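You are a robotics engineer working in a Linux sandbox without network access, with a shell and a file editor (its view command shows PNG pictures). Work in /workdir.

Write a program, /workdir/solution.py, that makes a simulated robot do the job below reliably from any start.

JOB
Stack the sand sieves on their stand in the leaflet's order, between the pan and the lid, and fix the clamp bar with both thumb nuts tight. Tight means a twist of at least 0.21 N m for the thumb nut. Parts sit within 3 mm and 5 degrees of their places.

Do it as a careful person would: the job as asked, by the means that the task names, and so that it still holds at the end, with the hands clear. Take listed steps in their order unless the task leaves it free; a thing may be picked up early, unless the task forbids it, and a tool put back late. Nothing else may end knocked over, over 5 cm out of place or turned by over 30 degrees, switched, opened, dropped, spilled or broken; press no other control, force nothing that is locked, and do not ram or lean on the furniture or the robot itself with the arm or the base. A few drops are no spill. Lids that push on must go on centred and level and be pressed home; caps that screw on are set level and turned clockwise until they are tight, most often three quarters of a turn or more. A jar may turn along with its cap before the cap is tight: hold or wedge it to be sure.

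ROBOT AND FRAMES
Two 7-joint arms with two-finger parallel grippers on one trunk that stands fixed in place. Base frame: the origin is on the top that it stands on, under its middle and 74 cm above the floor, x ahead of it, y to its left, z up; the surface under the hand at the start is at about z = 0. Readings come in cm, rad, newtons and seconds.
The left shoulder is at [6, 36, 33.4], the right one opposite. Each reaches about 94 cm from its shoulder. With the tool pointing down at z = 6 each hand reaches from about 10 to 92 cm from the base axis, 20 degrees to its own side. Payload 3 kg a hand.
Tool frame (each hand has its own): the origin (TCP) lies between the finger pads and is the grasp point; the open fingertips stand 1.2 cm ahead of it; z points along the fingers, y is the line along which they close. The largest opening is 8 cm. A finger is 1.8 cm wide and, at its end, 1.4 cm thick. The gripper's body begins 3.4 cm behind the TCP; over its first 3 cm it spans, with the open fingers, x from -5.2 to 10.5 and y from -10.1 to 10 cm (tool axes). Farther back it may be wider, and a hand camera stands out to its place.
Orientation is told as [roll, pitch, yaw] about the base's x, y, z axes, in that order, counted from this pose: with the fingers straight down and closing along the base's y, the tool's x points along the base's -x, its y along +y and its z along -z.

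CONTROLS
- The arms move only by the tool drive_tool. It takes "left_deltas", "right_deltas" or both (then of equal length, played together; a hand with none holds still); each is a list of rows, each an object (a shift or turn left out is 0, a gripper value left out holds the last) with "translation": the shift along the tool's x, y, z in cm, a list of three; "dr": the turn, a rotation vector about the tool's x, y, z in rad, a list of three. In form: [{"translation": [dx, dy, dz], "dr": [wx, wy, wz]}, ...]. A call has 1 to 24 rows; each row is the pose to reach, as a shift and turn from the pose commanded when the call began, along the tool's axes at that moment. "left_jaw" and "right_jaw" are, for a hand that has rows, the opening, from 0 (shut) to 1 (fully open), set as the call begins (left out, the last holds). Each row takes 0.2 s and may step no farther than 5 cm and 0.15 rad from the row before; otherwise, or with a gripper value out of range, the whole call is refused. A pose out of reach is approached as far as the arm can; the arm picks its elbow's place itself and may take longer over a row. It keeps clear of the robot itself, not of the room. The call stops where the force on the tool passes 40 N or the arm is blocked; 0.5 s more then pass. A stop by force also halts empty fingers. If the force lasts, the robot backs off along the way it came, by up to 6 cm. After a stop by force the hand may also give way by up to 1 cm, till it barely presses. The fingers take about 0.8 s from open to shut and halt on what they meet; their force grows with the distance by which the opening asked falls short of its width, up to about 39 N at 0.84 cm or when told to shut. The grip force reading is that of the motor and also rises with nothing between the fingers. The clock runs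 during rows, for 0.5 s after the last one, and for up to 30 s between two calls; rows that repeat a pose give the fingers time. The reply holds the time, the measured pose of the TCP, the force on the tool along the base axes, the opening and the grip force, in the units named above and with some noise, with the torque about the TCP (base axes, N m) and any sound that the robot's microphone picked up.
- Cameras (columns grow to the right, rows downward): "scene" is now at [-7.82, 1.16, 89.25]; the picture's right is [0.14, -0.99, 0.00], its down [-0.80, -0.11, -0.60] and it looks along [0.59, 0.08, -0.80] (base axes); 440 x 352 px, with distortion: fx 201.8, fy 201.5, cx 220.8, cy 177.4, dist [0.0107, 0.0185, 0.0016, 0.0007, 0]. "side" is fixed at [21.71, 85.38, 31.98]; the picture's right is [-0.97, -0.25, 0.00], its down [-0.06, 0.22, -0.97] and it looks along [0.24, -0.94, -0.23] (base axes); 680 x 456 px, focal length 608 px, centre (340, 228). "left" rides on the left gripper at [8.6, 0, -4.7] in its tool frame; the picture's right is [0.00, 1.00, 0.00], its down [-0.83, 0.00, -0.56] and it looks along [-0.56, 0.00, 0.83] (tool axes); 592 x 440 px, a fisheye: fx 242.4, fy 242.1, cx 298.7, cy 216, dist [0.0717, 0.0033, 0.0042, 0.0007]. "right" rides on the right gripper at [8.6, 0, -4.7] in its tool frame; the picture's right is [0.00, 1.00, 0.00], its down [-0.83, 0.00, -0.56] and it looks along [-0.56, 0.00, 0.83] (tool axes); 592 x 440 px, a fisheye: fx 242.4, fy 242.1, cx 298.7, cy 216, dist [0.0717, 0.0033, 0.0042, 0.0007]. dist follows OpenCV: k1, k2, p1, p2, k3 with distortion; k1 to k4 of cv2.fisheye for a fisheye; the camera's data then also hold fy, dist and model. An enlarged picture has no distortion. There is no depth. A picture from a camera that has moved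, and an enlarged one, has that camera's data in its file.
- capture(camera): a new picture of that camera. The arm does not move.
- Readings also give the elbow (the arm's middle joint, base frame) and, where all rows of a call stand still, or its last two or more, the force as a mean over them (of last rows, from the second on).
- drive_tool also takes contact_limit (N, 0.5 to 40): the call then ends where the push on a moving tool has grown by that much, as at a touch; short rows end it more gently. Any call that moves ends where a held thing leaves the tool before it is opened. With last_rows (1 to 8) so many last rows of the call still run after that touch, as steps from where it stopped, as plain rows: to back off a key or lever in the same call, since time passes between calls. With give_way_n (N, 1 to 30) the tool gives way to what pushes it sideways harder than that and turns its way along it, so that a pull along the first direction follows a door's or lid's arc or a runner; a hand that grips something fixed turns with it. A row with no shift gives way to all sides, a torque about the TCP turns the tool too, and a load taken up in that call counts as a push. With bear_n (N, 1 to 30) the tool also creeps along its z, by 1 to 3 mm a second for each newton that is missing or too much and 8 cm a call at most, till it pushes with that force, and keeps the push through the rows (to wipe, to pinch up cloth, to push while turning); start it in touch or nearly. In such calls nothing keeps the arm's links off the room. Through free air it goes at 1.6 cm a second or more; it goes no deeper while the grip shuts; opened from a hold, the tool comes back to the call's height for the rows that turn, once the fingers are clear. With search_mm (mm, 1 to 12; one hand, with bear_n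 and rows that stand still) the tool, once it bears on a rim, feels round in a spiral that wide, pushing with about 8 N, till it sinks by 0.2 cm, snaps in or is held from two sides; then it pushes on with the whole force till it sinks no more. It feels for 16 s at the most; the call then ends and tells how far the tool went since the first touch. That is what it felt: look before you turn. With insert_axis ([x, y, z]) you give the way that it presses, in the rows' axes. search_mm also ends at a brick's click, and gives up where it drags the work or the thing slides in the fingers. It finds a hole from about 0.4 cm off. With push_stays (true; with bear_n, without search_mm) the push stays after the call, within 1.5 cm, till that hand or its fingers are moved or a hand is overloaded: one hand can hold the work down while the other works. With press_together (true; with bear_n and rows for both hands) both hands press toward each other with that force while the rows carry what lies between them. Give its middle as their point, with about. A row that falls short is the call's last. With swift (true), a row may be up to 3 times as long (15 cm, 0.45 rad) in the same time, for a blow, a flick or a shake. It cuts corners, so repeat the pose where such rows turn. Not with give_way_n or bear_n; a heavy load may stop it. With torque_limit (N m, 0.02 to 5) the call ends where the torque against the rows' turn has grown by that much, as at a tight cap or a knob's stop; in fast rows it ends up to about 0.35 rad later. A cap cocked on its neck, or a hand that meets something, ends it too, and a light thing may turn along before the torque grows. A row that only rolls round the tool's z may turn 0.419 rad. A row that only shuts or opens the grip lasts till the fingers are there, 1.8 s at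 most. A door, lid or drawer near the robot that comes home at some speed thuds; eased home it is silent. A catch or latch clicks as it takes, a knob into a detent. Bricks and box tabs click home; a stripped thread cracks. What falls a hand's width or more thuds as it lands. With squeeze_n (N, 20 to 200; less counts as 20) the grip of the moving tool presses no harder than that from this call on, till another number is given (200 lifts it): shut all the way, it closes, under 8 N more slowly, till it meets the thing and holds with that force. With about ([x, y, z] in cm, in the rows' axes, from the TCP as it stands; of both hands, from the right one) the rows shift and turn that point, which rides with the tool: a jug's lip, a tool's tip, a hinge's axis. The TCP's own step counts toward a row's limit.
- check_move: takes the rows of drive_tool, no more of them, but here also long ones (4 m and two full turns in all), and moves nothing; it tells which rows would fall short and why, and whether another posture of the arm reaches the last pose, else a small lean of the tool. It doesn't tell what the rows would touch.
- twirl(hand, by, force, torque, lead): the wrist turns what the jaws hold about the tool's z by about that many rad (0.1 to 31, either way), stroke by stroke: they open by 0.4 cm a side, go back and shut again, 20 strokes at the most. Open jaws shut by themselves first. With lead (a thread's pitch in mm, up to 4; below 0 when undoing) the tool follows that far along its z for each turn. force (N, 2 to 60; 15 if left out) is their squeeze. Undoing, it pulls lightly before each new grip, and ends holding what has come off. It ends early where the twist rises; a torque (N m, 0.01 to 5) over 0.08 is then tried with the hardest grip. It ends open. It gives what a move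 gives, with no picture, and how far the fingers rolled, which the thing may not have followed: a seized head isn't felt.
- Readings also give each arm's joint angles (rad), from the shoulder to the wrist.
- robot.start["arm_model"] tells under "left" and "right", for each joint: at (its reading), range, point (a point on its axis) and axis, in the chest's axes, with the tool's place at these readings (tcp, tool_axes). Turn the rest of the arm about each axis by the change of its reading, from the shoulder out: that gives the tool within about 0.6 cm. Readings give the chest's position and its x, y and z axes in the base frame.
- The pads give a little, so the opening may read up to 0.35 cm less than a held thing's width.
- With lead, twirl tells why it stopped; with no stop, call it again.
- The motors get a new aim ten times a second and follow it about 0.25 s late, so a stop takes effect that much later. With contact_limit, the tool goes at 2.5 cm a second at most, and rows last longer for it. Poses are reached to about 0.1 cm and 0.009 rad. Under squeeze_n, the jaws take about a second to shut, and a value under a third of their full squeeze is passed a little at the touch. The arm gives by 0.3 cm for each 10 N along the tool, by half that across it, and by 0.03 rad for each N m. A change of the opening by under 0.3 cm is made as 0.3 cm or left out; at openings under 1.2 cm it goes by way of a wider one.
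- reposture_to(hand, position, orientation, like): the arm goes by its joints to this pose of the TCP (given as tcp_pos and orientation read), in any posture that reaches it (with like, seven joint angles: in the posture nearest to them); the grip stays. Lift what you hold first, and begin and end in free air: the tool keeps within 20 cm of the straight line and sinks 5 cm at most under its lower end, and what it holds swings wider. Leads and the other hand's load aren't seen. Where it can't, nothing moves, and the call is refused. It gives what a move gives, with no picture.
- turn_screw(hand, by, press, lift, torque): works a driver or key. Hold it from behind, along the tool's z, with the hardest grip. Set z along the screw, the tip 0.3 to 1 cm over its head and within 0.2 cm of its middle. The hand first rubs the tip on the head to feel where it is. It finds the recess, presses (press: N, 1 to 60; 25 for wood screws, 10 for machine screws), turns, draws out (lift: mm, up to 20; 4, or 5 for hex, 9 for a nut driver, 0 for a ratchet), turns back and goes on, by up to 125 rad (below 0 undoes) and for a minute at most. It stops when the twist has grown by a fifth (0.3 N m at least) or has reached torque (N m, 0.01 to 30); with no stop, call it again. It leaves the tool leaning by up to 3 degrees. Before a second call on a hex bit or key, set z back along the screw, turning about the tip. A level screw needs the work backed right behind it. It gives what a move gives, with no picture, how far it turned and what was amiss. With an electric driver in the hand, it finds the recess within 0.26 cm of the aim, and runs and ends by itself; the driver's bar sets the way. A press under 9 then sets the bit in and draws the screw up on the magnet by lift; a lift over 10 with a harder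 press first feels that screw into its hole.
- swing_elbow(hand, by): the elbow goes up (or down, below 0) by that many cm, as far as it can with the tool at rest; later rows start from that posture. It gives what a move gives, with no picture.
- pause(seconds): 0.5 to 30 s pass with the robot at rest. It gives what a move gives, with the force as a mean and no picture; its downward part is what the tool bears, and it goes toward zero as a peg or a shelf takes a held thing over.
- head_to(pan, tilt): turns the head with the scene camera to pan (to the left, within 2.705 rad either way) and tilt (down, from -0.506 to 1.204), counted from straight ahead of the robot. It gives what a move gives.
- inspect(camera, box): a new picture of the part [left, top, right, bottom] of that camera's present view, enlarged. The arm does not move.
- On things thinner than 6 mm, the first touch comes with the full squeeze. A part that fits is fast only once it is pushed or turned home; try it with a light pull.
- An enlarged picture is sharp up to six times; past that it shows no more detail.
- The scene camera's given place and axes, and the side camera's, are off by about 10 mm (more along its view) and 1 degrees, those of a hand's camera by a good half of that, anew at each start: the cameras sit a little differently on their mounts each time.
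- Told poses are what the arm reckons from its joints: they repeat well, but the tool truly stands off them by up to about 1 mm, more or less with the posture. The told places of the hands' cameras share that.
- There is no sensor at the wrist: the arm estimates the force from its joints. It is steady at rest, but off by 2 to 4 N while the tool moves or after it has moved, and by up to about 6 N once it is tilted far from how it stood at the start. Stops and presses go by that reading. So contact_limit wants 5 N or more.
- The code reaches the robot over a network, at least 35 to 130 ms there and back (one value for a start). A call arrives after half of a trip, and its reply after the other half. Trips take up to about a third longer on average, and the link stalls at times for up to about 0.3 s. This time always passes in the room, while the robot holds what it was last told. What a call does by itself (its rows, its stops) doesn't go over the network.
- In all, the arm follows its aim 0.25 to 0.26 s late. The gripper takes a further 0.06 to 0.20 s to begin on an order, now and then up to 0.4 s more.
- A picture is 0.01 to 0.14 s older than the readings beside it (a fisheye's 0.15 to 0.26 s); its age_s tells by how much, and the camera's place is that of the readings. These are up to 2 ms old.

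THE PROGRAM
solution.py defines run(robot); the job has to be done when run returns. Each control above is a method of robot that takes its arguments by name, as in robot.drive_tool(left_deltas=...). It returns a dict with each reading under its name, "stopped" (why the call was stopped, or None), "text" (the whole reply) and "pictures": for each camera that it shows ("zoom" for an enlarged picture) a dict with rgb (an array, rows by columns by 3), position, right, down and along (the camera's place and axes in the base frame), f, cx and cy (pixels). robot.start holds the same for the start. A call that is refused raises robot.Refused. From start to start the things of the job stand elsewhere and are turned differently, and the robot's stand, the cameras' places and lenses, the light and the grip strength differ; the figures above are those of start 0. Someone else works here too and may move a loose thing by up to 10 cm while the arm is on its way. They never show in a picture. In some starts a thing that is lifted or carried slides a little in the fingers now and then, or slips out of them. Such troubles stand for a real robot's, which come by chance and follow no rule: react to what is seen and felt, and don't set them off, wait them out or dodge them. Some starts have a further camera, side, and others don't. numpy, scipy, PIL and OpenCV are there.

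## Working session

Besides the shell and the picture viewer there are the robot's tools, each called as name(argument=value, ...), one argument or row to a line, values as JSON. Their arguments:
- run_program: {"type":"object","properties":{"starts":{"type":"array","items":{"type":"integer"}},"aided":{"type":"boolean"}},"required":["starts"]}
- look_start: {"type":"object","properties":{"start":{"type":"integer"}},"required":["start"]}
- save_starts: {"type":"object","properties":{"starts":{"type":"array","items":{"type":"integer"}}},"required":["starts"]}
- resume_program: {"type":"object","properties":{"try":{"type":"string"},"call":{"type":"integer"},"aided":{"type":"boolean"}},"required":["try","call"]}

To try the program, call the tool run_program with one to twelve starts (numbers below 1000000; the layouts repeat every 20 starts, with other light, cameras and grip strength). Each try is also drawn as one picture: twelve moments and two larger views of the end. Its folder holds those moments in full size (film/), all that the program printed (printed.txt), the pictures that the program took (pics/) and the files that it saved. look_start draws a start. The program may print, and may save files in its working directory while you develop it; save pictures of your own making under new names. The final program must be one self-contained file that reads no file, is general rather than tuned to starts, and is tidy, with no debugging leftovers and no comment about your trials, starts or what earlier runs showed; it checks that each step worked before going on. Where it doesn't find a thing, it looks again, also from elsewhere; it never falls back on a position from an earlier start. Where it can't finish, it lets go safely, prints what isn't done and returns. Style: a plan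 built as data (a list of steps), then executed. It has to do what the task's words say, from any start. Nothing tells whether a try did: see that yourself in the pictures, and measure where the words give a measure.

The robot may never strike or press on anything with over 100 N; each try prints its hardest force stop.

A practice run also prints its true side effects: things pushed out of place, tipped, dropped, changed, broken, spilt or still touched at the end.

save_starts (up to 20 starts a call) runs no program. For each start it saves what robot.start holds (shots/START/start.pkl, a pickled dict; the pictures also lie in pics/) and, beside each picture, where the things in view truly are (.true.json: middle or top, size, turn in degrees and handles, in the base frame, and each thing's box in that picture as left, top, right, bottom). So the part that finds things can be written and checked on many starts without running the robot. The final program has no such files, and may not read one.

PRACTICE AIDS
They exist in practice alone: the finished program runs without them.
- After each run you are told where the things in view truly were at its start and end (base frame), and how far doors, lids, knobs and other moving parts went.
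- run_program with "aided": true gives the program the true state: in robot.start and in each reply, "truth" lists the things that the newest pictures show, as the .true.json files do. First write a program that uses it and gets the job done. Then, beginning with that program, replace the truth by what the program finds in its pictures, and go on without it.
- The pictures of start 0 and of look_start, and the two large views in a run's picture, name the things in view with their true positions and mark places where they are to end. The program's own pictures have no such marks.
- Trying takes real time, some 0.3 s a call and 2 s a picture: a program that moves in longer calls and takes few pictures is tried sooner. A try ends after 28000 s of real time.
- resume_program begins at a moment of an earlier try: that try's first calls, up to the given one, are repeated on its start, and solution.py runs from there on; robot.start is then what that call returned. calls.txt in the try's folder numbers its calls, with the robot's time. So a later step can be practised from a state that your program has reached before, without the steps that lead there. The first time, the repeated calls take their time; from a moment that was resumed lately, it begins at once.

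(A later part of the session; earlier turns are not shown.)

View /workdir/view/a.png

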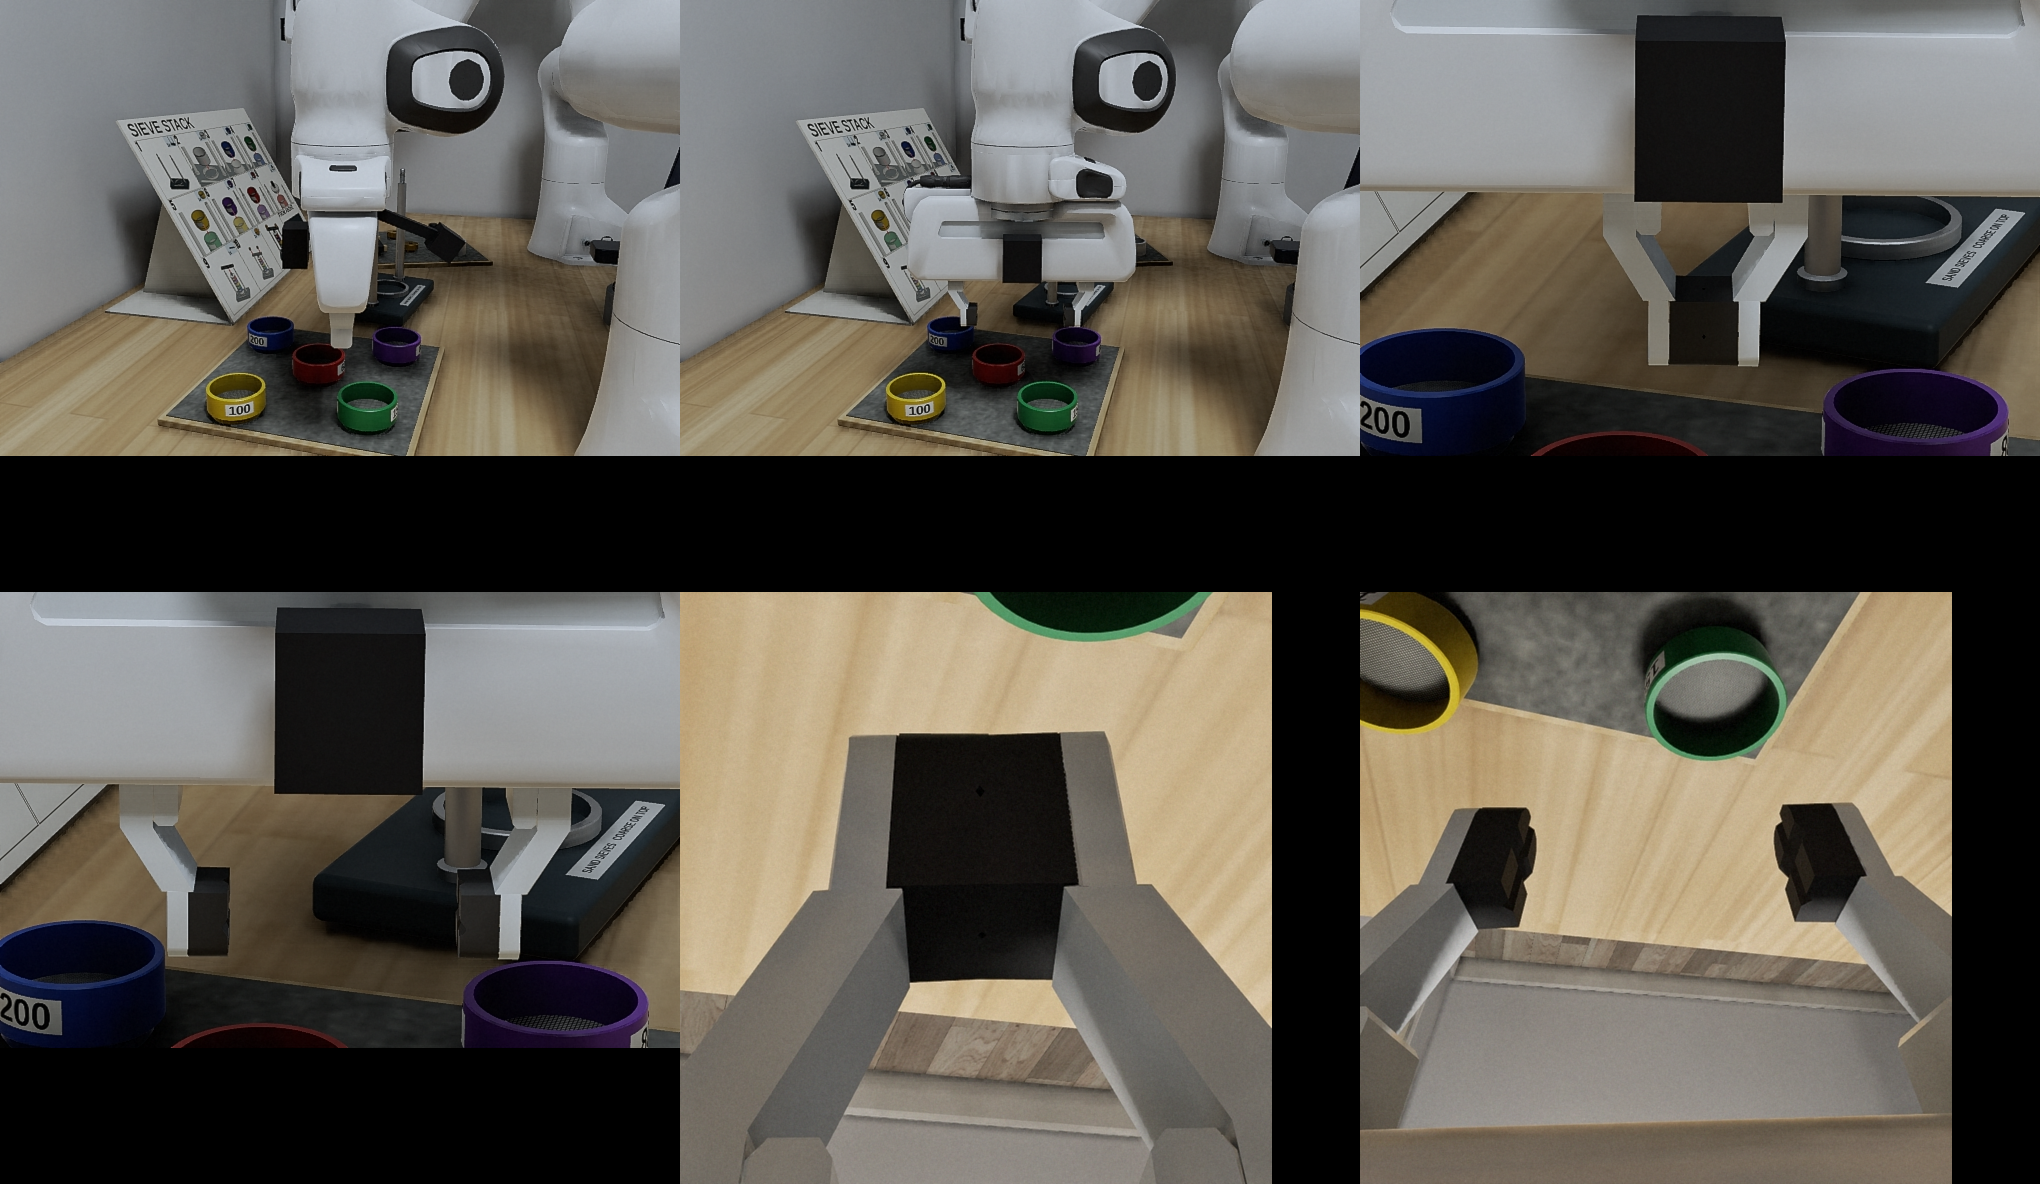

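View /workdir/view/b.png

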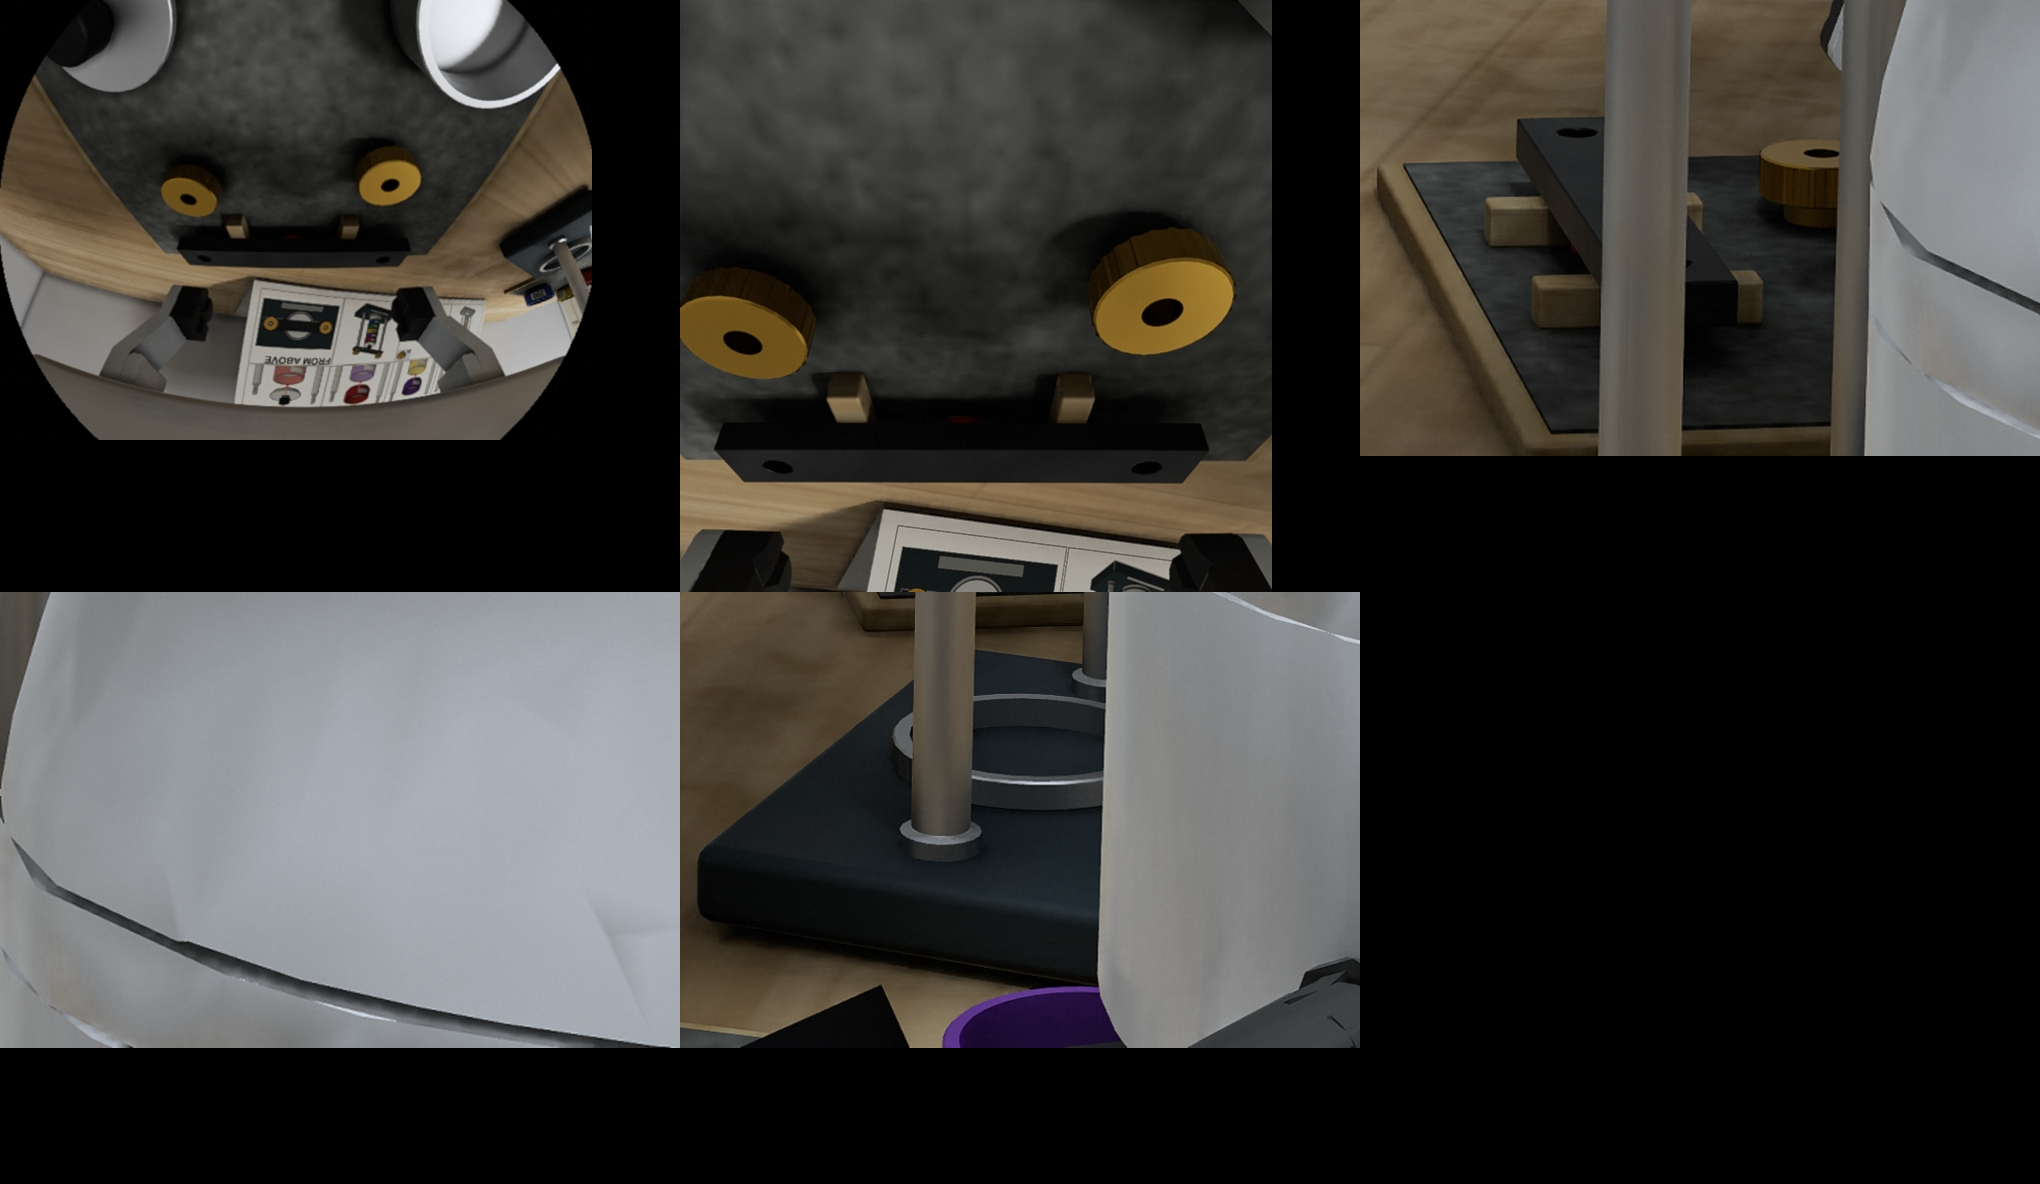

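```bash
cd /workdir; cat > dev/base.py <<'E'
import numpy as np, cv2, pickle, time
from scipy.spatial.transform import Rotation as Rot
np.set_printoptions(precision=3,suppress=True,linewidth=200)
R0=np.diag([-1.,1.,-1.])
def rot_of(o): return Rot.from_euler('xyz',o).as_matrix()@R0
def ori(roll=0,pitch=0,yaw=0): return rot_of(np.radians([roll,pitch,yaw]))
class Arm:
    def __init__(s,robot,name):
        s.r=robot; s.n=name; s.sync(robot.start)
    def sync(s,rep):
        s.rep=rep; s.p=np.array(rep[s.n+'_tcp_pos'],float); s.R=rot_of(rep[s.n+'_orientation']); s.q=np.array(rep[s.n+'_joint angles'])
    def go(s,p,R=None,jaw=None,step=4.0,say=False,**kw):
        p=np.array(p,float); R=s.R if R is None else R
        while True:
            d=s.R.T@(p-s.p); w=Rot.from_matrix(s.R.T@R).as_rotvec()
            n=max(1,int(np.ceil(max(np.linalg.norm(d)/step,np.linalg.norm(w)/0.14))))
            m=min(n,24)
            rows=[{'translation':list(d*(i+1)/n),'dr':list(w*(i+1)/n)} for i in range(m)]
            a={s.n+'_deltas':rows}
            if jaw is not None: a[s.n+'_jaw']=jaw
            rep=s.r.drive_tool(**a,**kw); s.sync(rep)
            odd=[l for l in rep['text'].split('\n') if not l.startswith(('left_','right_','chest','head','time')) and 'joints allow' not in l]
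            if say or odd: print(s.n,rep['time'],'to',p,'err',s.p-p,Rot.from_matrix(s.R@R.T).as_rotvec(),'q',s.q,'elbow',rep[s.n+'_elbow'],'F',rep[s.n+'_force'],odd)
            if rep['stopped'] or m==n: return rep
E
cat dev/base.py > solution.py; cat >> solution.py <<'E'
def run(robot):
    L=Arm(robot,'left'); R=Arm(robot,'right')
    for A,pts in ((R,[(40,-30,28),(22.7,-35.8,25),(22.7,-35.8,14),(22.7,-35.8,6),(22.7,-35.8,25),(25,-7.3,25),(25,-23.8,25),(25,-23.8,6),(25,-23.8,25),(40,-35,25)]),
                  (L,[(40,25,28),(25.2,32.1,25),(25.2,32.1,14),(25.2,32.1,6),(25.2,32.1,25),(25,-7.3,25),(22.9,18.3,25),(22.9,18.3,6),(22.9,18.3,25),(38,30,25)])):
        for p in pts:
            A.go(p,ori(),say=True)
    for i in range(3):
        L.go((38,30,15),ori(0,0,-30),say=True)
    for i in range(3):
        rep=robot.pause(seconds=0.5); print(rep['left_tcp_pos'],rep['left_orientation'],rep['left_force'])
    for i in range(4):
        L.go((38.05,30.03,15),ori(0,0,-30),say=True)
    for i in range(4):
        L.go((38.0,30.1,12),ori(0,0,-30),say=True)
    print(robot.check_move(left_deltas=[{'translation':[18,0,0]},{'translation':[18,0,0],'dr':[0,0,-3]}]))
E
```

```text
(no output)
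```

run_program(
  starts=[13],
)

```text
start 13: the program ran to its end; ended at 37 s after 35 calls; force stops 0; side effects: none; picture: runs/005_start13/film.png
truly, at the start (base frame, cm): sieve stand middle [25.0, -7.3, 9.6], turned -91.0 degrees; sieve pan middle [25.0, -23.8, 2.1], turned -6.0 degrees; blue sieve middle [35.7, 15.7, 2.2], turned -99.0 degrees; green sieve middle [25.2, 32.1, 2.2], turned -99.0 degrees; yellow sieve middle [38.1, 30.6, 2.2], turned -99.0 degrees; purple sieve middle [22.9, 18.3, 2.2], turned -99.0 degrees; red sieve middle [31.0, 24.1, 2.2], turned -99.0 degrees; sieve lid middle [22.7, -35.8, 2.3], turned -93.0 degrees; clamp bar middle [38.6, -29.1, 2.3], turned 103.0 degrees; thumb nut middle [31.4, -25.1, 1.7], turned -39.0 degrees; thumb nut middle [30.1, -34.7, 1.7], turned -93.0 degrees; sieve leaflet middle [56.5, -9.6, 13.3], turned -91.0 degrees; clamp board middle [29.0, -30.1, 1.0], turned -93.0 degrees; sieve board middle [31.0, 24.1, 0.5], turned -99.0 degrees
truly, at the end (base frame, cm): sieve stand middle [25.0, -7.3, 9.6], turned -91.0 degrees; sieve pan middle [25.0, -23.8, 2.1], turned -6.0 degrees; blue sieve middle [35.7, 15.7, 2.2], turned -99.0 degrees; green sieve middle [25.2, 32.1, 2.2], turned -99.0 degrees; yellow sieve middle [38.1, 30.6, 2.2], turned -99.0 degrees; purple sieve middle [22.9, 18.3, 2.2], turned -99.0 degrees; red sieve middle [31.0, 24.1, 2.2], turned -99.0 degrees; sieve lid middle [22.7, -35.8, 2.3], turned -93.0 degrees; clamp bar middle [38.6, -29.1, 2.3], turned 103.0 degrees; thumb nut middle [31.4, -25.1, 1.7], turned -39.0 degrees; thumb nut middle [30.1, -34.7, 1.7], turned -93.0 degrees; sieve board middle [31.0, 24.1, 0.5], turned -99.0 degrees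; clamp board middle [29.0, -30.1, 1.0], turned -93.0 degrees; sieve leaflet middle [56.5, -9.6, 13.3], turned -91.0 degrees
0.09 -0.01  0.  ] [-0.003 -0.002  0.004] q [-0.911 -0.782  1.332  2.864  1.098  0.881 -1.084] elbow [-0.52, 14.6, 57.21] F [0.7, 2.3, 2.1] []
left 27.3 to [38. 30. 15.] err [-0.03  0.01  0.  ] [ 0.005 -0.005 -0.003] q [-0.904 -0.789  1.332  2.868  1.096  0.878 -1.084] elbow [-0.7, 14.5, 57.1] F [-0.9, 1.9, 0.5] []
left 28.1 to [38. 30. 15.] err [-0.03  0.02 -0.01] [-0.004 -0.003 -0.003] q [-0.906 -0.782  1.326  2.868  1.098  0.88  -1.089] elbow [-0.6, 14.6, 57.21] F [0.0, 1.3, -0.6] []
[37.97, 30.03, 15.0] [-0.002, -0.005, -0.527] [0.3, 1.1, -0.7]
[37.97, 30.03, 14.99] [-0.002, -0.005, -0.527] [0.1, 1.2, -0.7]
[37.97, 30.03, 14.99] [-0.002, -0.005, -0.527] [0.0, 1.4, -0.7]
left 32.0 to [38.05 30.03 15.  ] err [ 0.04 -0.04  0.  ] [-0.002  0.006  0.006] q [-0.918 -0.782  1.332  2.859  1.089  0.888 -1.077] elbow [-0.32, 14.59, 57.21] F [-1.8, 1.3, -0.3] []
left 32.7 to [38.05 30.03 15.  ] err [ 0.04 -0.05  0.  ] [ 0.006  0.005 -0.003] q [-0.915 -0.785  1.335  2.861  1.086  0.883 -1.079] elbow [-0.5, 14.49, 57.1] F [-1.5, 3.1, 0.2] []
left 33.5 to [38.05 30.03 15.  ] err [-0.08 -0.04  0.  ] [-0.004 -0.003  0.006] q [-0.906 -0.782  1.326  2.868  1.098  0.88  -1.08 ] elbow [-0.59, 14.7, 57.17] F [-0.4, 1.8, 0.2] []
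left 34.2 to [38.05 30.03 15.  ] err [ 0.06  0.02 -0.01] [ 0.005 -0.005 -0.003] q [-0.909 -0.782  1.333  2.866  1.093  0.874 -1.086] elbow [-0.5, 14.6, 57.22] F [0.9, 2.8, 1.4] []
left 35.0 to [38.  30.1 12. ] err [0.01 0.02 0.01] [-0.002  0.007 -0.003] q [-1.021 -0.71   1.48   2.855  1.173  0.785 -1.134] elbow [2.49, 14.59, 57.8] F [0.3, 0.9, -0.5] []
left 35.7 to [38.  30.1 12. ] err [0.   0.03 0.02] [-0.005 -0.004  0.005] q [-1.014 -0.71   1.478  2.861  1.185  0.778 -1.133] elbow [2.39, 14.7, 57.9] F [-1.5, 0.4, 0.3] []
left 36.5 to [38.  30.1 12. ] err [-0.02  0.01 -0.07] [ 0.005 -0.005 -0.003] q [-1.016 -0.71   1.489  2.861  1.185  0.77  -1.136] elbow [2.39, 14.6, 57.81] F [-0.2, 1.2, 1.1] []
left 37.2 to [38.  30.1 12. ] err [-0.02 -0.07  0.02] [-0.001  0.004  0.006] q [-1.018 -0.71   1.48   2.855  1.175  0.785 -1.124] elbow [2.49, 14.6, 57.79] F [-0.2, 0.8, 1.2] []
{'stopped': None, 'text': 'left hand would fall short: row 1, 2 (row 1: joint 4 at its end (1 is at the shoulder); short by 11.3 cm and 0.0 rad; another posture of the arm reaches the last pose)', 'left hand would fall short': 'row 1, 2 (row 1: joint 4 at its end (1 is at the shoulder); short by 11.3 cm and 0.0 rad; another posture of the arm reaches the last pose)', 'pictures': {}}
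```

```bash
cd /workdir; head -22 runs/005_start13/printed.txt | cut -c1-420
```

```text
right 1.4 to [ 40. -30.  28.] err [-0.05  0.01 -0.06] [ 0.002 -0.004  0.002] q [ 0.134 -0.578  0.04   2.773  0.028  0.942  0.15 ] elbow [-4.31, -37.1, 64.41] F [-1.1, 0.2, -0.4] []
right 3.5 to [ 22.7 -35.8  25. ] err [5.04 1.68 0.95] [-0.002 -0.002  0.002] q [-0.764 -1.583  0.874  3.037  0.876  1.649 -0.686] elbow [-12.39, -9.48, 38.29] F [-1.9, -1.0, 0.9] ["right hand out of reach, approached as far as the arm can: row 4 (row 4: the arm would meet the robot's body; short by 1.7 cm and 0.0 rad)"]
right 4.2 to [ 22.7 -35.8  14. ] err [ 5.03  1.66 12.  ] [0. 0. 0.] q [-0.768 -1.58   0.871  3.035  0.874  1.649 -0.686] elbow [-12.41, -9.49, 38.39] F [-1.7, -0.7, 0.5] ['right hand out of reach, approached as far as the arm can: row 1 (row 1: joint 4 at its end (1 is at the shoulder); short by 3.3 cm and 0.0 rad)']
right 5.0 to [ 22.7 -35.8   6. ] err [ 5.03  1.66 20.  ] [0. 0. 0.] q [-0.768 -1.581  0.871  3.035  0.874  1.649 -0.686] elbow [-12.41, -9.49, 38.39] F [-1.7, -0.7, 0.5] ["right hand out of reach, approached as far as the arm can: row 1 (row 1: the arm would meet the robot's body; short by 3.4 cm and 0.0 rad)"]
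right 5.7 to [ 22.7 -35.8  25. ] err [5.03 1.66 1.  ] [0. 0. 0.] q [-0.768 -1.581  0.871  3.035  0.874  1.649 -0.686] elbow [-12.41, -9.49, 38.39] F [-1.7, -1.0, 0.5] ["right hand out of reach, approached as far as the arm can: row 1 (row 1: the arm would meet the robot's body; short by 2.7 cm and 0.0 rad)"]
right 7.8 to [25.  -7.3 25. ] err [ 0.03  0.02 -0.06] [-0.002  0.     0.   ] q [-0.309 -1.429  1.178  2.698  1.154  1.606  0.098] elbow [-21.11, -19.4, 41.02] F [-0.6, -1.1, 0.1] []
right 9.4 to [ 25.  -23.8  25. ] err [-0.06  0.   -0.02] [0.003 0.    0.001] q [-0.297 -1.564  0.925  3.035  0.932  1.628 -0.215] elbow [-22.2, -20.49, 38.6] F [-0.2, 0.2, -0.6] []
right 10.3 to [ 25.  -23.8   6. ] err [ 0.08  0.1  17.56] [0.    0.    0.002] q [-0.398 -1.73   1.058  3.035  1.075  1.78  -0.304] elbow [-20.61, -17.09, 32.43] F [-0.6, -1.0, -0.8] ['right hand out of reach, approached as far as the arm can: row 1 (row 1: joint 2, 4 at its end (1 is at the shoulder); short by 2.3 cm and 0.0 rad)']
right 11.0 to [ 25.  -23.8  25. ] err [ 0.06 -0.09 -0.05] [0.002 0.002 0.002] q [-0.391 -1.674  0.981  3.019  0.995  1.742 -0.29 ] elbow [-20.9, -17.5, 34.7] F [-1.3, -0.9, -1.6] []
right 12.6 to [ 40. -35.  25.] err [-0.09 -0.03 -0.04] [ 0.004  0.007 -0.004] q [-0.997 -0.972  1.033  2.758  0.866  1.206 -0.641] elbow [-0.89, -12.22, 54.69] F [-0.6, -0.7, 0.0] []
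left 13.9 to [40. 25. 28.] err [-0.03  0.06 -0.01] [-0.003 -0.003 -0.   ] q [-0.145 -0.59   0.459  2.731  0.305  0.969  0.07 ] elbow [-4.8, 30.7, 63.81] F [0.4, 1.3, 1.2] []
left 15.9 to [25.2 32.1 25. ] err [ 2.41 -1.15  0.54] [ 0.002 -0.002  0.   ] q [-0.639 -1.583  0.902  3.033  0.908  1.648 -0.555] elbow [-15.49, 11.9, 38.08] F [-0.1, 1.6, 0.1] ["left hand out of reach, approached as far as the arm can: row 5 (row 5: the arm would meet the robot's body; short by 2.6 cm and 0.0 rad)"]
left 16.6 to [25.2 32.1 14. ] err [ 2.33 -1.14 11.28] [0. 0. 0.] q [-0.667 -1.623  0.93   3.033  0.939  1.688 -0.579] elbow [-14.91, 11.08, 36.62] F [0.6, 1.2, 2.1] ["left hand out of reach, approached as far as the arm can: row 1 (row 1: the arm would meet the robot's body; short by 3.7 cm and 0.0 rad)"]
left 17.4 to [25.2 32.1  6. ] err [ 2.32 -1.13 19.27] [0. 0. 0.] q [-0.667 -1.623  0.93   3.033  0.937  1.688 -0.579] elbow [-14.89, 11.1, 36.71] F [0.8, 1.2, 2.2] ["left hand out of reach, approached as far as the arm can: row 1 (row 1: the arm would meet the robot's body; short by 3.9 cm and 0.0 rad)"]
left 18.1 to [25.2 32.1 25. ] err [ 2.32 -1.13  0.28] [0. 0. 0.] q [-0.667 -1.623  0.93   3.033  0.937  1.688 -0.579] elbow [-14.88, 11.1, 36.59] F [0.8, 1.2, 2.0] ["left hand out of reach, approached as far as the arm can: row 1 (row 1: the arm would meet the robot's body; short by 2.6 cm and 0.0 rad)"]
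left 20.3 to [25.  -7.3 25. ] err [ 0.64 10.13  0.  ] [0.002 0.    0.   ] q [-0.353 -1.346  1.23   2.585  1.164  1.553  0.171] elbow [-19.71, 18.3, 43.1] F [0.2, 2.5, 0.7] ["left hand out of reach, approached as far as the arm can: row 8 (row 8: the arm would meet the robot's body; short by 2.5 cm and 0.0 rad)"]
left 21.6 to [22.9 18.3 25. ] err [0.08 0.03 0.02] [-0.006 -0.002 -0.002] q [-0.134 -1.518  0.974  2.985  0.979  1.604 -0.007] elbow [-24.09, 24.99, 39.69] F [2.0, 0.3, -0.1] []
left 22.7 to [22.9 18.3  6. ] err [ 0.05 -0.01 13.37] [ 0.002  0.006 -0.   ] q [-0.185 -1.721  1.279  3.035  1.293  1.758 -0.082] elbow [-23.61, 22.41, 31.0] F [-1.0, 1.6, 1.3] ['left hand out of reach, approached as far as the arm can: row 2 (row 2: joint 2, 4 at its end (1 is at the shoulder); short by 2.0 cm and 0.0 rad)']
left 23.7 to [22.9 18.3 25. ] err [ 0.   -0.01 -0.04] [0.004 0.002 0.002] q [-0.176 -1.571  1.002  2.974  1.005  1.663 -0.031] elbow [-23.9, 23.6, 37.91] F [-0.8, 1.5, -0.1] []
left 25.2 to [38. 30. 25.] err [ 0.04 -0.02  0.06] [ 0.     0.003 -0.002] q [-0.843 -1.072  1.035  2.786  0.909  1.278 -0.525] elbow [-5.81, 12.1, 52.2] F [-2.1, 0.4, -0.3] []
left 26.6 to [38. 30. 15.] err [ 0.09 -0.01  0.  ] [-0.003 -0.002  0.004] q [-0.911 -0.782  1.332  2.864  1.098  0.881 -1.084] elbow [-0.52, 14.6, 57.21] F [0.7, 2.3, 2.1] []
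left 27.3 to [38. 30. 15.] err [-0.03  0.01  0.  ] [ 0.005 -0.005 -0.003] q [-0.904 -0.789  1.332  2.868  1.096  0.878 -1.084] elbow [-0.7, 14.5, 57.1] F [-0.9, 1.9, 0.5] []
```

View /workdir/runs/005_start13/film.png

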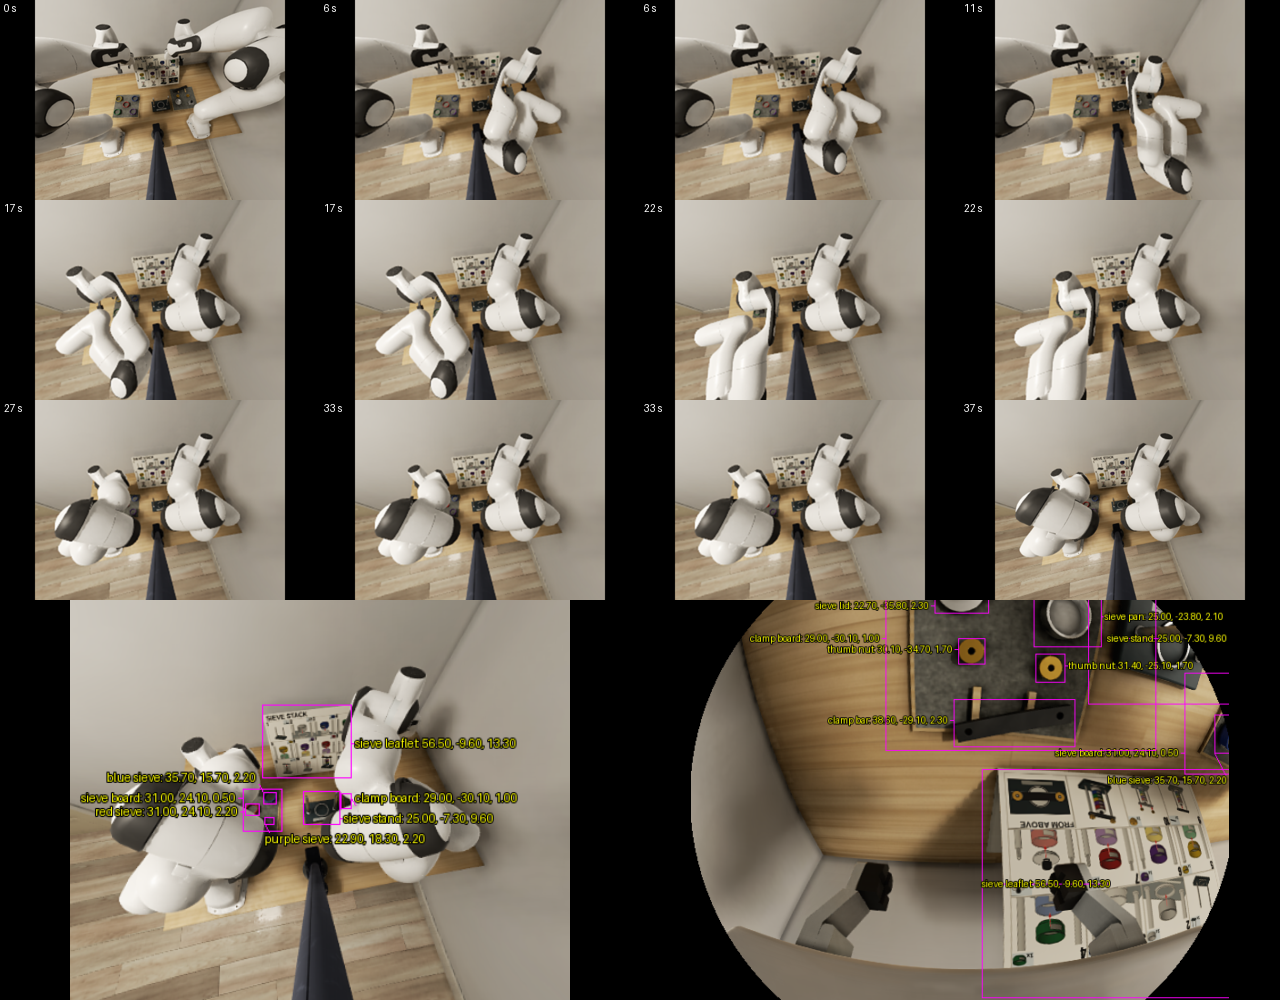

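```bash
cd /workdir; cat > dev/kin.py <<'E'
import numpy as np, cv2
def turn(axis,a): return cv2.Rodrigues(np.asarray(axis,float)*a)[0]
def unit(v): return np.asarray(v,float)/np.linalg.norm(v)
def wrap(a): return (a+np.pi)%(2*np.pi)-np.pi
def angle_about(w,a,b):
    a,b=a-w*(w@a),b-w*(w@b)
    return np.arctan2(w@np.cross(a,b),a@b)
def two_turns(w1,w2,a,b):
    c=w1@w2; n=np.cross(w1,w2)
    u=(c*(w2@a)-w1@b)/(c*c-1); v=(c*(w1@b)-w2@a)/(c*c-1)
    h=(a@a-u*u-v*v-2*u*v*c)/(n@n)
    if h<0: return []
    return [(angle_about(w1,m,b),angle_about(w2,a,m)) for m in (u*w1+v*w2+s*np.sqrt(h)*n for s in(1,-1))]
class Kin:
    def __init__(s,m,chest):
        s.q0=np.array(m['at']); s.lo,s.hi=np.array(m['range']).T
        s.pt=np.array(m['point'])+chest; s.ax=np.array([unit(a) for a in m['axis']])
        s.tcp=np.array(m['tcp'])+chest; s.R=np.array(m['tool_axes']).T
    def fk(s,q):
        R,t=np.eye(3),np.zeros(3); P=[];A=[]
        for i in range(7):
            P.append(R@s.pt[i]+t); A.append(R@s.ax[i]); r=turn(s.ax[i],q[i]-s.q0[i])
            R,t=R@r,t+R@(s.pt[i]-r@s.pt[i])
        return R@s.tcp+t,R@s.R,np.array(P),np.array(A)
    def ik(s,p,R,q7):
        S,E,W=s.pt[0],s.pt[3],s.pt[4]; ax=s.ax
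        Rt=R@s.R.T; G=Rt@turn(ax[6],s.q0[6]-q7)
        w=p+Rt@(s.pt[6]-s.tcp)+G@(W-s.pt[6])
        a,b=W-E,S-E
        c=(a@a+b@b-(w-S)@(w-S))/(2*np.linalg.norm(a)*np.linalg.norm(b))
        if abs(c)>1: return []
        out=[]
        for sg in(1,-1):
            t4=angle_about(ax[3],a,b)+sg*np.arccos(c); r4=turn(ax[3],t4)
            for t5,t6 in two_turns(ax[4],ax[5],G.T@(S-w),r4.T@b+E-W):
                H=G@(r4@turn(ax[4],t5)@turn(ax[5],t6)).T
                for t1,t2 in two_turns(ax[0],ax[1],ax[2],H@ax[2]):
                    t3=angle_about(ax[2],ax[1],(turn(ax[0],t1)@turn(ax[1],t2)).T@H@ax[1])
                    mid=(s.lo+s.hi)/2
                    q=mid+wrap(s.q0+[t1,t2,t3,t4,t5,t6,q7-s.q0[6]]-mid)
                    if np.all(q>s.lo) and np.all(q<s.hi): out.append(q)
        return out
E
cat > dev/t_ik.py <<'E'
import sys; sys.path.insert(0,'dev')
from kin import *; from base import *
st=pickle.load(open('shots/0/start.pkl','rb'))
K=Kin(st['arm_model']['right'],np.array(st['chest position']))
print(K.fk(np.array([-0.309,-1.429,1.178,2.698,1.154,1.606,0.098]))[0])
for r in (17,22,27):
  for z in (2.5,12,25):
    print('r',r,'z',z)
    p=np.array([6+r,-36,z])
    for psi in range(0,181,20):
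        for q in K.ik(p,ori(0,0,psi),0.0):
            if q[1]*0+abs(q[0])>1.9: continue
            P=K.fk(q)[2]
            print('   psi',psi,q,'elbow',P[3].round(0),'wrist',P[4].round(0))
E
python3 dev/t_ik.py
```

```text
[25.05  -7.243 24.954]
r 17 z 2.5
   psi 100 [-0.92   0.265  0.439  2.988 -2.235  0.142  0.   ] elbow [ 18. -46.  62.] wrist [ 25. -45.  23.]
   psi 120 [-0.481  0.257  0.128  2.926 -2.451  0.051  0.   ] elbow [ 21. -42.  62.] wrist [ 27. -44.  23.]
   psi 140 [-0.247  0.27   0.012  2.878 -2.679  0.007  0.   ] elbow [ 22. -40.  62.] wrist [ 30. -42.  23.]
r 17 z 12
   psi 120 [-1.336 -0.372  1.035  2.993 -2.371 -0.465  0.   ] elbow [ 11. -27.  64.] wrist [ 27. -44.  33.]
   psi 120 [ 1.805  0.372 -2.106  2.993 -2.371 -0.465  0.   ] elbow [ 11. -27.  64.] wrist [ 27. -44.  33.]
   psi 140 [-1.114 -0.24   0.899  2.941 -2.639 -0.397  0.   ] elbow [ 11. -31.  65.] wrist [ 30. -42.  33.]
r 17 z 25
r 22 z 2.5
   psi 60 [ 1.185 -0.952 -1.992  3.023 -1.909  0.908  0.   ] elbow [  3. -64.  49.] wrist [ 24. -44.  23.]
   psi 60 [ 0.827  0.536 -1.04   3.023 -1.232 -0.486  0.   ] elbow [ 25. -26.  58.] wrist [ 24. -44.  23.]
   psi 80 [-1.071  0.312  0.611  2.939 -1.875  0.186  0.   ] elbow [ 18. -48.  61.] wrist [ 26. -45.  23.]
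   psi 100 [-0.31   0.277 -0.04   2.859 -2.094 -0.013  0.   ] elbow [ 22. -41.  62.] wrist [ 30. -45.  23.]
   psi 120 [-0.101  0.306 -0.169  2.789 -2.356 -0.072  0.   ] elbow [ 23. -39.  61.] wrist [ 32. -44.  23.]
   psi 140 [-0.034  0.326 -0.151  2.736 -2.619 -0.097  0.   ] elbow [ 24. -38.  61.] wrist [ 35. -42.  23.]
r 22 z 12
   psi 120 [-1.653 -0.394  1.396  2.846 -2.292 -0.528  0.   ] elbow [ 15. -26.  63.] wrist [ 32. -44.  33.]
   psi 120 [ 1.489  0.394 -1.745  2.846 -2.292 -0.528  0.   ] elbow [ 15. -26.  63.] wrist [ 32. -44.  33.]
   psi 140 [-1.626 -0.228  1.44   2.79  -2.589 -0.441  0.   ] elbow [ 15. -30.  64.] wrist [ 35. -42.  33.]
   psi 140 [ 1.515  0.228 -1.701  2.79  -2.589 -0.441  0.   ] elbow [ 15. -30.  64.] wrist [ 35. -42.  33.]
r 22 z 25
r 27 z 2.5
   psi 20 [ 0.127  0.238 -0.261  3.029 -0.479 -0.132  0.   ] elbow [ 21. -36.  62.] wrist [ 25. -39.  23.]
   psi 40 [ 0.156  0.264 -0.392  2.973 -0.926 -0.125  0.   ] elbow [ 22. -37.  62.] wrist [ 26. -42.  23.]
   psi 60 [ 1.332 -1.018 -1.961  2.894 -1.802  0.942  0.   ] elbow [  7. -66.  47.] wrist [ 29. -44.  23.]
   psi 60 [-1.81   1.018  1.18   2.894 -1.802  0.942  0.   ] elbow [  7. -66.  47.] wrist [ 29. -44.  23.]
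   psi 60 [-0.013  0.277 -0.289  2.894 -1.34  -0.08   0.   ] elbow [ 22. -39.  62.] wrist [ 29. -44.  23.]
   psi 100 [ 0.31   0.392 -0.569  2.72  -1.959 -0.224  0.   ] elbow [ 25. -35.  60.] wrist [ 35. -45.  23.]
   psi 120 [ 0.204  0.394 -0.421  2.645 -2.272 -0.207  0.   ] elbow [ 25. -35.  60.] wrist [ 37. -44.  23.]
   psi 140 [ 0.129  0.4   -0.284  2.586 -2.568 -0.202  0.   ] elbow [ 26. -36.  59.] wrist [ 40. -42.  23.]
   psi 160 [ 0.063  0.404 -0.144  2.548 -2.856 -0.201  0.   ] elbow [ 26. -36.  59.] wrist [ 41. -39.  23.]
r 27 z 12
   psi 140 [ 1.117  0.286 -1.289  2.634 -2.544 -0.502  0.   ] elbow [ 18. -29.  63.] wrist [ 40. -42.  33.]
   psi 160 [ 0.791  0.167 -0.881  2.595 -2.846 -0.457  0.   ] elbow [ 18. -33.  64.] wrist [ 41. -39.  33.]
r 27 z 25
   psi 0 [ 0.    -0.846 -0.     3.016  0.     0.972  0.   ] elbow [-12. -36.  61.] wrist [ 24. -36.  46.]
   psi 20 [ 0.429 -0.926 -0.499  2.996 -0.455  1.055  0.   ] elbow [-11. -48.  58.] wrist [ 25. -39.  46.]
   psi 40 [ 0.86  -1.238 -0.918  2.942 -0.875  1.362  0.   ] elbow [ -7. -62.  48.] wrist [ 26. -42.  46.]
```

```bash
cd /workdir; cat dev/base.py dev/kin.py > solution.py; cat >> solution.py <<'E'
def ori_of(R): return list(Rot.from_matrix(R@R0.T).as_euler('xyz'))
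def run(robot):
    L=Arm(robot,'left'); R=Arm(robot,'right')
    for A in (L,R): A.K=Kin(robot.start['arm_model'][A.n],np.array(robot.start['chest position']))
    def to(A,q):
        p,M,_,_=A.K.fk(q); t=time.time()
        try: rep=robot.reposture_to(hand=A.n,position=list(p),orientation=ori_of(M),like=list(q))
        except robot.Refused as e: print('REFUSED',e,q); return
        A.sync(rep)
        odd=[l for l in rep['text'].split('\n') if not l.startswith(('left_','right_','chest','head','time')) and 'joints allow' not in l]
        print(A.n,rep['time'],'%.1f'%(time.time()-t),'p',p,'err',A.p-p,Rot.from_matrix(A.R@M.T).as_rotvec(),'dq',A.q-q,odd)
    def best(A,p,M,flip):
        c=[q for q7 in np.arange(-3.5,2,0.03) for q in A.K.ik(np.array(p),M,q7)]
        if flip: c=[q for q in c if q[4]*flip>1.5]
        m=lambda q: min(np.min(np.minimum(q-A.K.lo,A.K.hi-q)),0.2)-0.02*(abs(q[0])+abs(q[2]))
        return max(c,key=m)
    to(R,best(R,(40,-36,25),ori(0,0,120),0))
    q=best(R,(22.7,-35.8,9),ori(0,0,180),-1); print(q); to(R,q)
    R.go((22.7,-35.8,5),ori(0,0,180),say=True); robot.capture(camera='scene'); robot.capture(camera='right')
    R.go((22.7,-35.8,9),ori(0,0,180),say=True)
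    R.go((25,-23.8,9),ori(0,0,180),say=True)
    R.go((25,-23.8,5),ori(0,0,180),say=True)
    R.go((31,-30,5),ori(0,0,180),say=True)
    R.go((31,-30,9),ori(0,0,180),say=True)
    q=R.q.copy(); q[6]+=0.1; to(R,q)
    q=R.q.copy(); q[6]+=0.01; to(R,q)
    to(R,best(R,(40,-36,25),ori(0,0,120),0))
    to(L,best(L,(40,36,25),ori(0,0,-120),0))
    q=best(L,(25.2,32.1,9),ori(0,0,180),-1); print(q); to(L,q)
    L.go((25.2,32.1,5.5),ori(0,0,180),say=True); robot.capture(camera='scene'); robot.capture(camera='left')
    L.go((25.2,32.1,9),ori(0,0,180),say=True)
    for y in (150,120,90,60,30,0):
        print(y,robot.check_move(left_deltas=[{'dr':[0,0,np.radians(180-y)]}])['text'], robot.check_move(left_deltas=[{'dr':[0,0,-np.radians(180-y)]}])['text'])
    to(L,best(L,(40,36,25),ori(0,0,-120),0))
E
```

```text
(no output)
```

run_program(
  starts=[13],
)

```text
start 13: the program ran to its end; ended at 29 s after 32 calls; force stops 0; side effects: none; picture: runs/006_start13/film.png
truly, at the start (base frame, cm): sieve stand middle [25.0, -7.3, 9.6], turned -91.0 degrees; sieve pan middle [25.0, -23.8, 2.1], turned -6.0 degrees; blue sieve middle [35.7, 15.7, 2.2], turned -99.0 degrees; green sieve middle [25.2, 32.1, 2.2], turned -99.0 degrees; yellow sieve middle [38.1, 30.6, 2.2], turned -99.0 degrees; purple sieve middle [22.9, 18.3, 2.2], turned -99.0 degrees; red sieve middle [31.0, 24.1, 2.2], turned -99.0 degrees; sieve lid middle [22.7, -35.8, 2.3], turned -93.0 degrees; clamp bar middle [38.6, -29.1, 2.3], turned 103.0 degrees; thumb nut middle [31.4, -25.1, 1.7], turned -39.0 degrees; thumb nut middle [30.1, -34.7, 1.7], turned -93.0 degrees; sieve leaflet middle [56.5, -9.6, 13.3], turned -91.0 degrees; clamp board middle [29.0, -30.1, 1.0],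 turned -93.0 degrees; sieve board middle [31.0, 24.1, 0.5], turned -99.0 degrees
truly, at the end (base frame, cm): sieve stand middle [25.0, -7.3, 9.6], turned -91.0 degrees; sieve pan middle [25.0, -23.8, 2.1], turned -6.0 degrees; blue sieve middle [35.7, 15.7, 2.2], turned -99.0 degrees; green sieve middle [25.2, 32.1, 2.2], turned -99.0 degrees; yellow sieve middle [38.1, 30.6, 2.2], turned -99.0 degrees; purple sieve middle [22.9, 18.3, 2.2], turned -99.0 degrees; red sieve middle [31.0, 24.1, 2.2], turned -99.0 degrees; sieve lid middle [22.7, -35.8, 2.3], turned -93.0 degrees; clamp bar middle [38.6, -29.1, 2.3], turned 103.0 degrees; thumb nut middle [31.4, -25.1, 1.7], turned -39.0 degrees; thumb nut middle [30.1, -34.7, 1.7], turned -93.0 degrees; clamp board middle [29.0, -30.1, 1.0], turned -93.0 degrees; sieve board middle [31.0, 24.1, 0.5], turned -99.0 degrees; sieve leaflet middle [56.5, -9.6, 13.3], turned -91.0 degrees
 -0.002] q [ 0.574  0.18  -0.672  2.899 -2.306 -0.148 -0.923] elbow [18.9, 33.8, 63.31] F [-0.5, 1.3, 0.5] []
left 24.2 to [25.2 32.1  9. ] err [ 0.06 -0.01  0.06] [-0.003 -0.002  0.   ] q [ 1.264  0.117 -1.223  2.838 -2.728 -0.284 -0.356] elbow [15.41, 32.2, 64.48] F [0.8, 3.0, -0.6] []
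150 every row is in reach every row is in reach
120 every row is in reach left hand would fall short: row 1 (row 1: the arm would meet the robot's body; short by 0.0 cm and 0.07 rad; no clear posture reaches the last pose from here; it does with the tool turned by [0.122, 0.227, 0.0] rad about the base axes)
90 left hand would fall short: row 1 (row 1: the arm would meet the robot's body; short by 0.0 cm and 0.279 rad; no clear posture reaches the last pose from here; it does with the tool turned by [-0.192, 0.192, 0.0] rad about the base axes) left hand would fall short: row 1 (row 1: the arm would meet the robot's body; short by 0.0 cm and 0.611 rad; no clear posture reaches the last pose from here; it does with the tool turned by [0.0, 0.262, 0.0] rad about the base axes)
60 left hand would fall short: row 1 (row 1: the arm would meet the robot's body; short by 0.0 cm and 0.785 rad; no clear posture reaches the last pose from here; it does with the tool turned by [-0.227, 0.14, 0.0] rad about the base axes) left hand would fall short: row 1 (row 1: the arm would meet the robot's body; short by 0.0 cm and 1.117 rad; another posture of the arm reaches the last pose)
30 left hand would fall short: row 1 (row 1: the arm would meet the robot's body; short by 0.0 cm and 1.326 rad; another posture of the arm reaches the last pose) left hand would fall short: row 1 (row 1: the arm would meet the robot's body; short by 0.0 cm and 1.641 rad; no clear posture reaches the last pose from here; it does with the tool turned by [-0.227, 0.122, 0.0] rad about the base axes)
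0 left hand would fall short: row 1 (row 1: the arm would meet the robot's body; short by 0.0 cm and 1.833 rad; no clear posture reaches the last pose from here; it does with the tool turned by [-0.192, 0.192, 0.0] rad about the base axes) left hand would fall short: row 1 (row 1: the arm would meet the robot's body; short by 0.0 cm and 2.164 rad; no clear posture reaches the last pose from here; it does with the tool turned by [-0.192, 0.192, 0.0] rad about the base axes)
left 29.4 3.1 p [40.    36.002 25.   ] err [-0.02   0.008  0.02 ] [-0.001 -0.004 -0.002] dq [ 0.029 -0.004 -0.031  0.003 -0.02  -0.002  0.013] []
```

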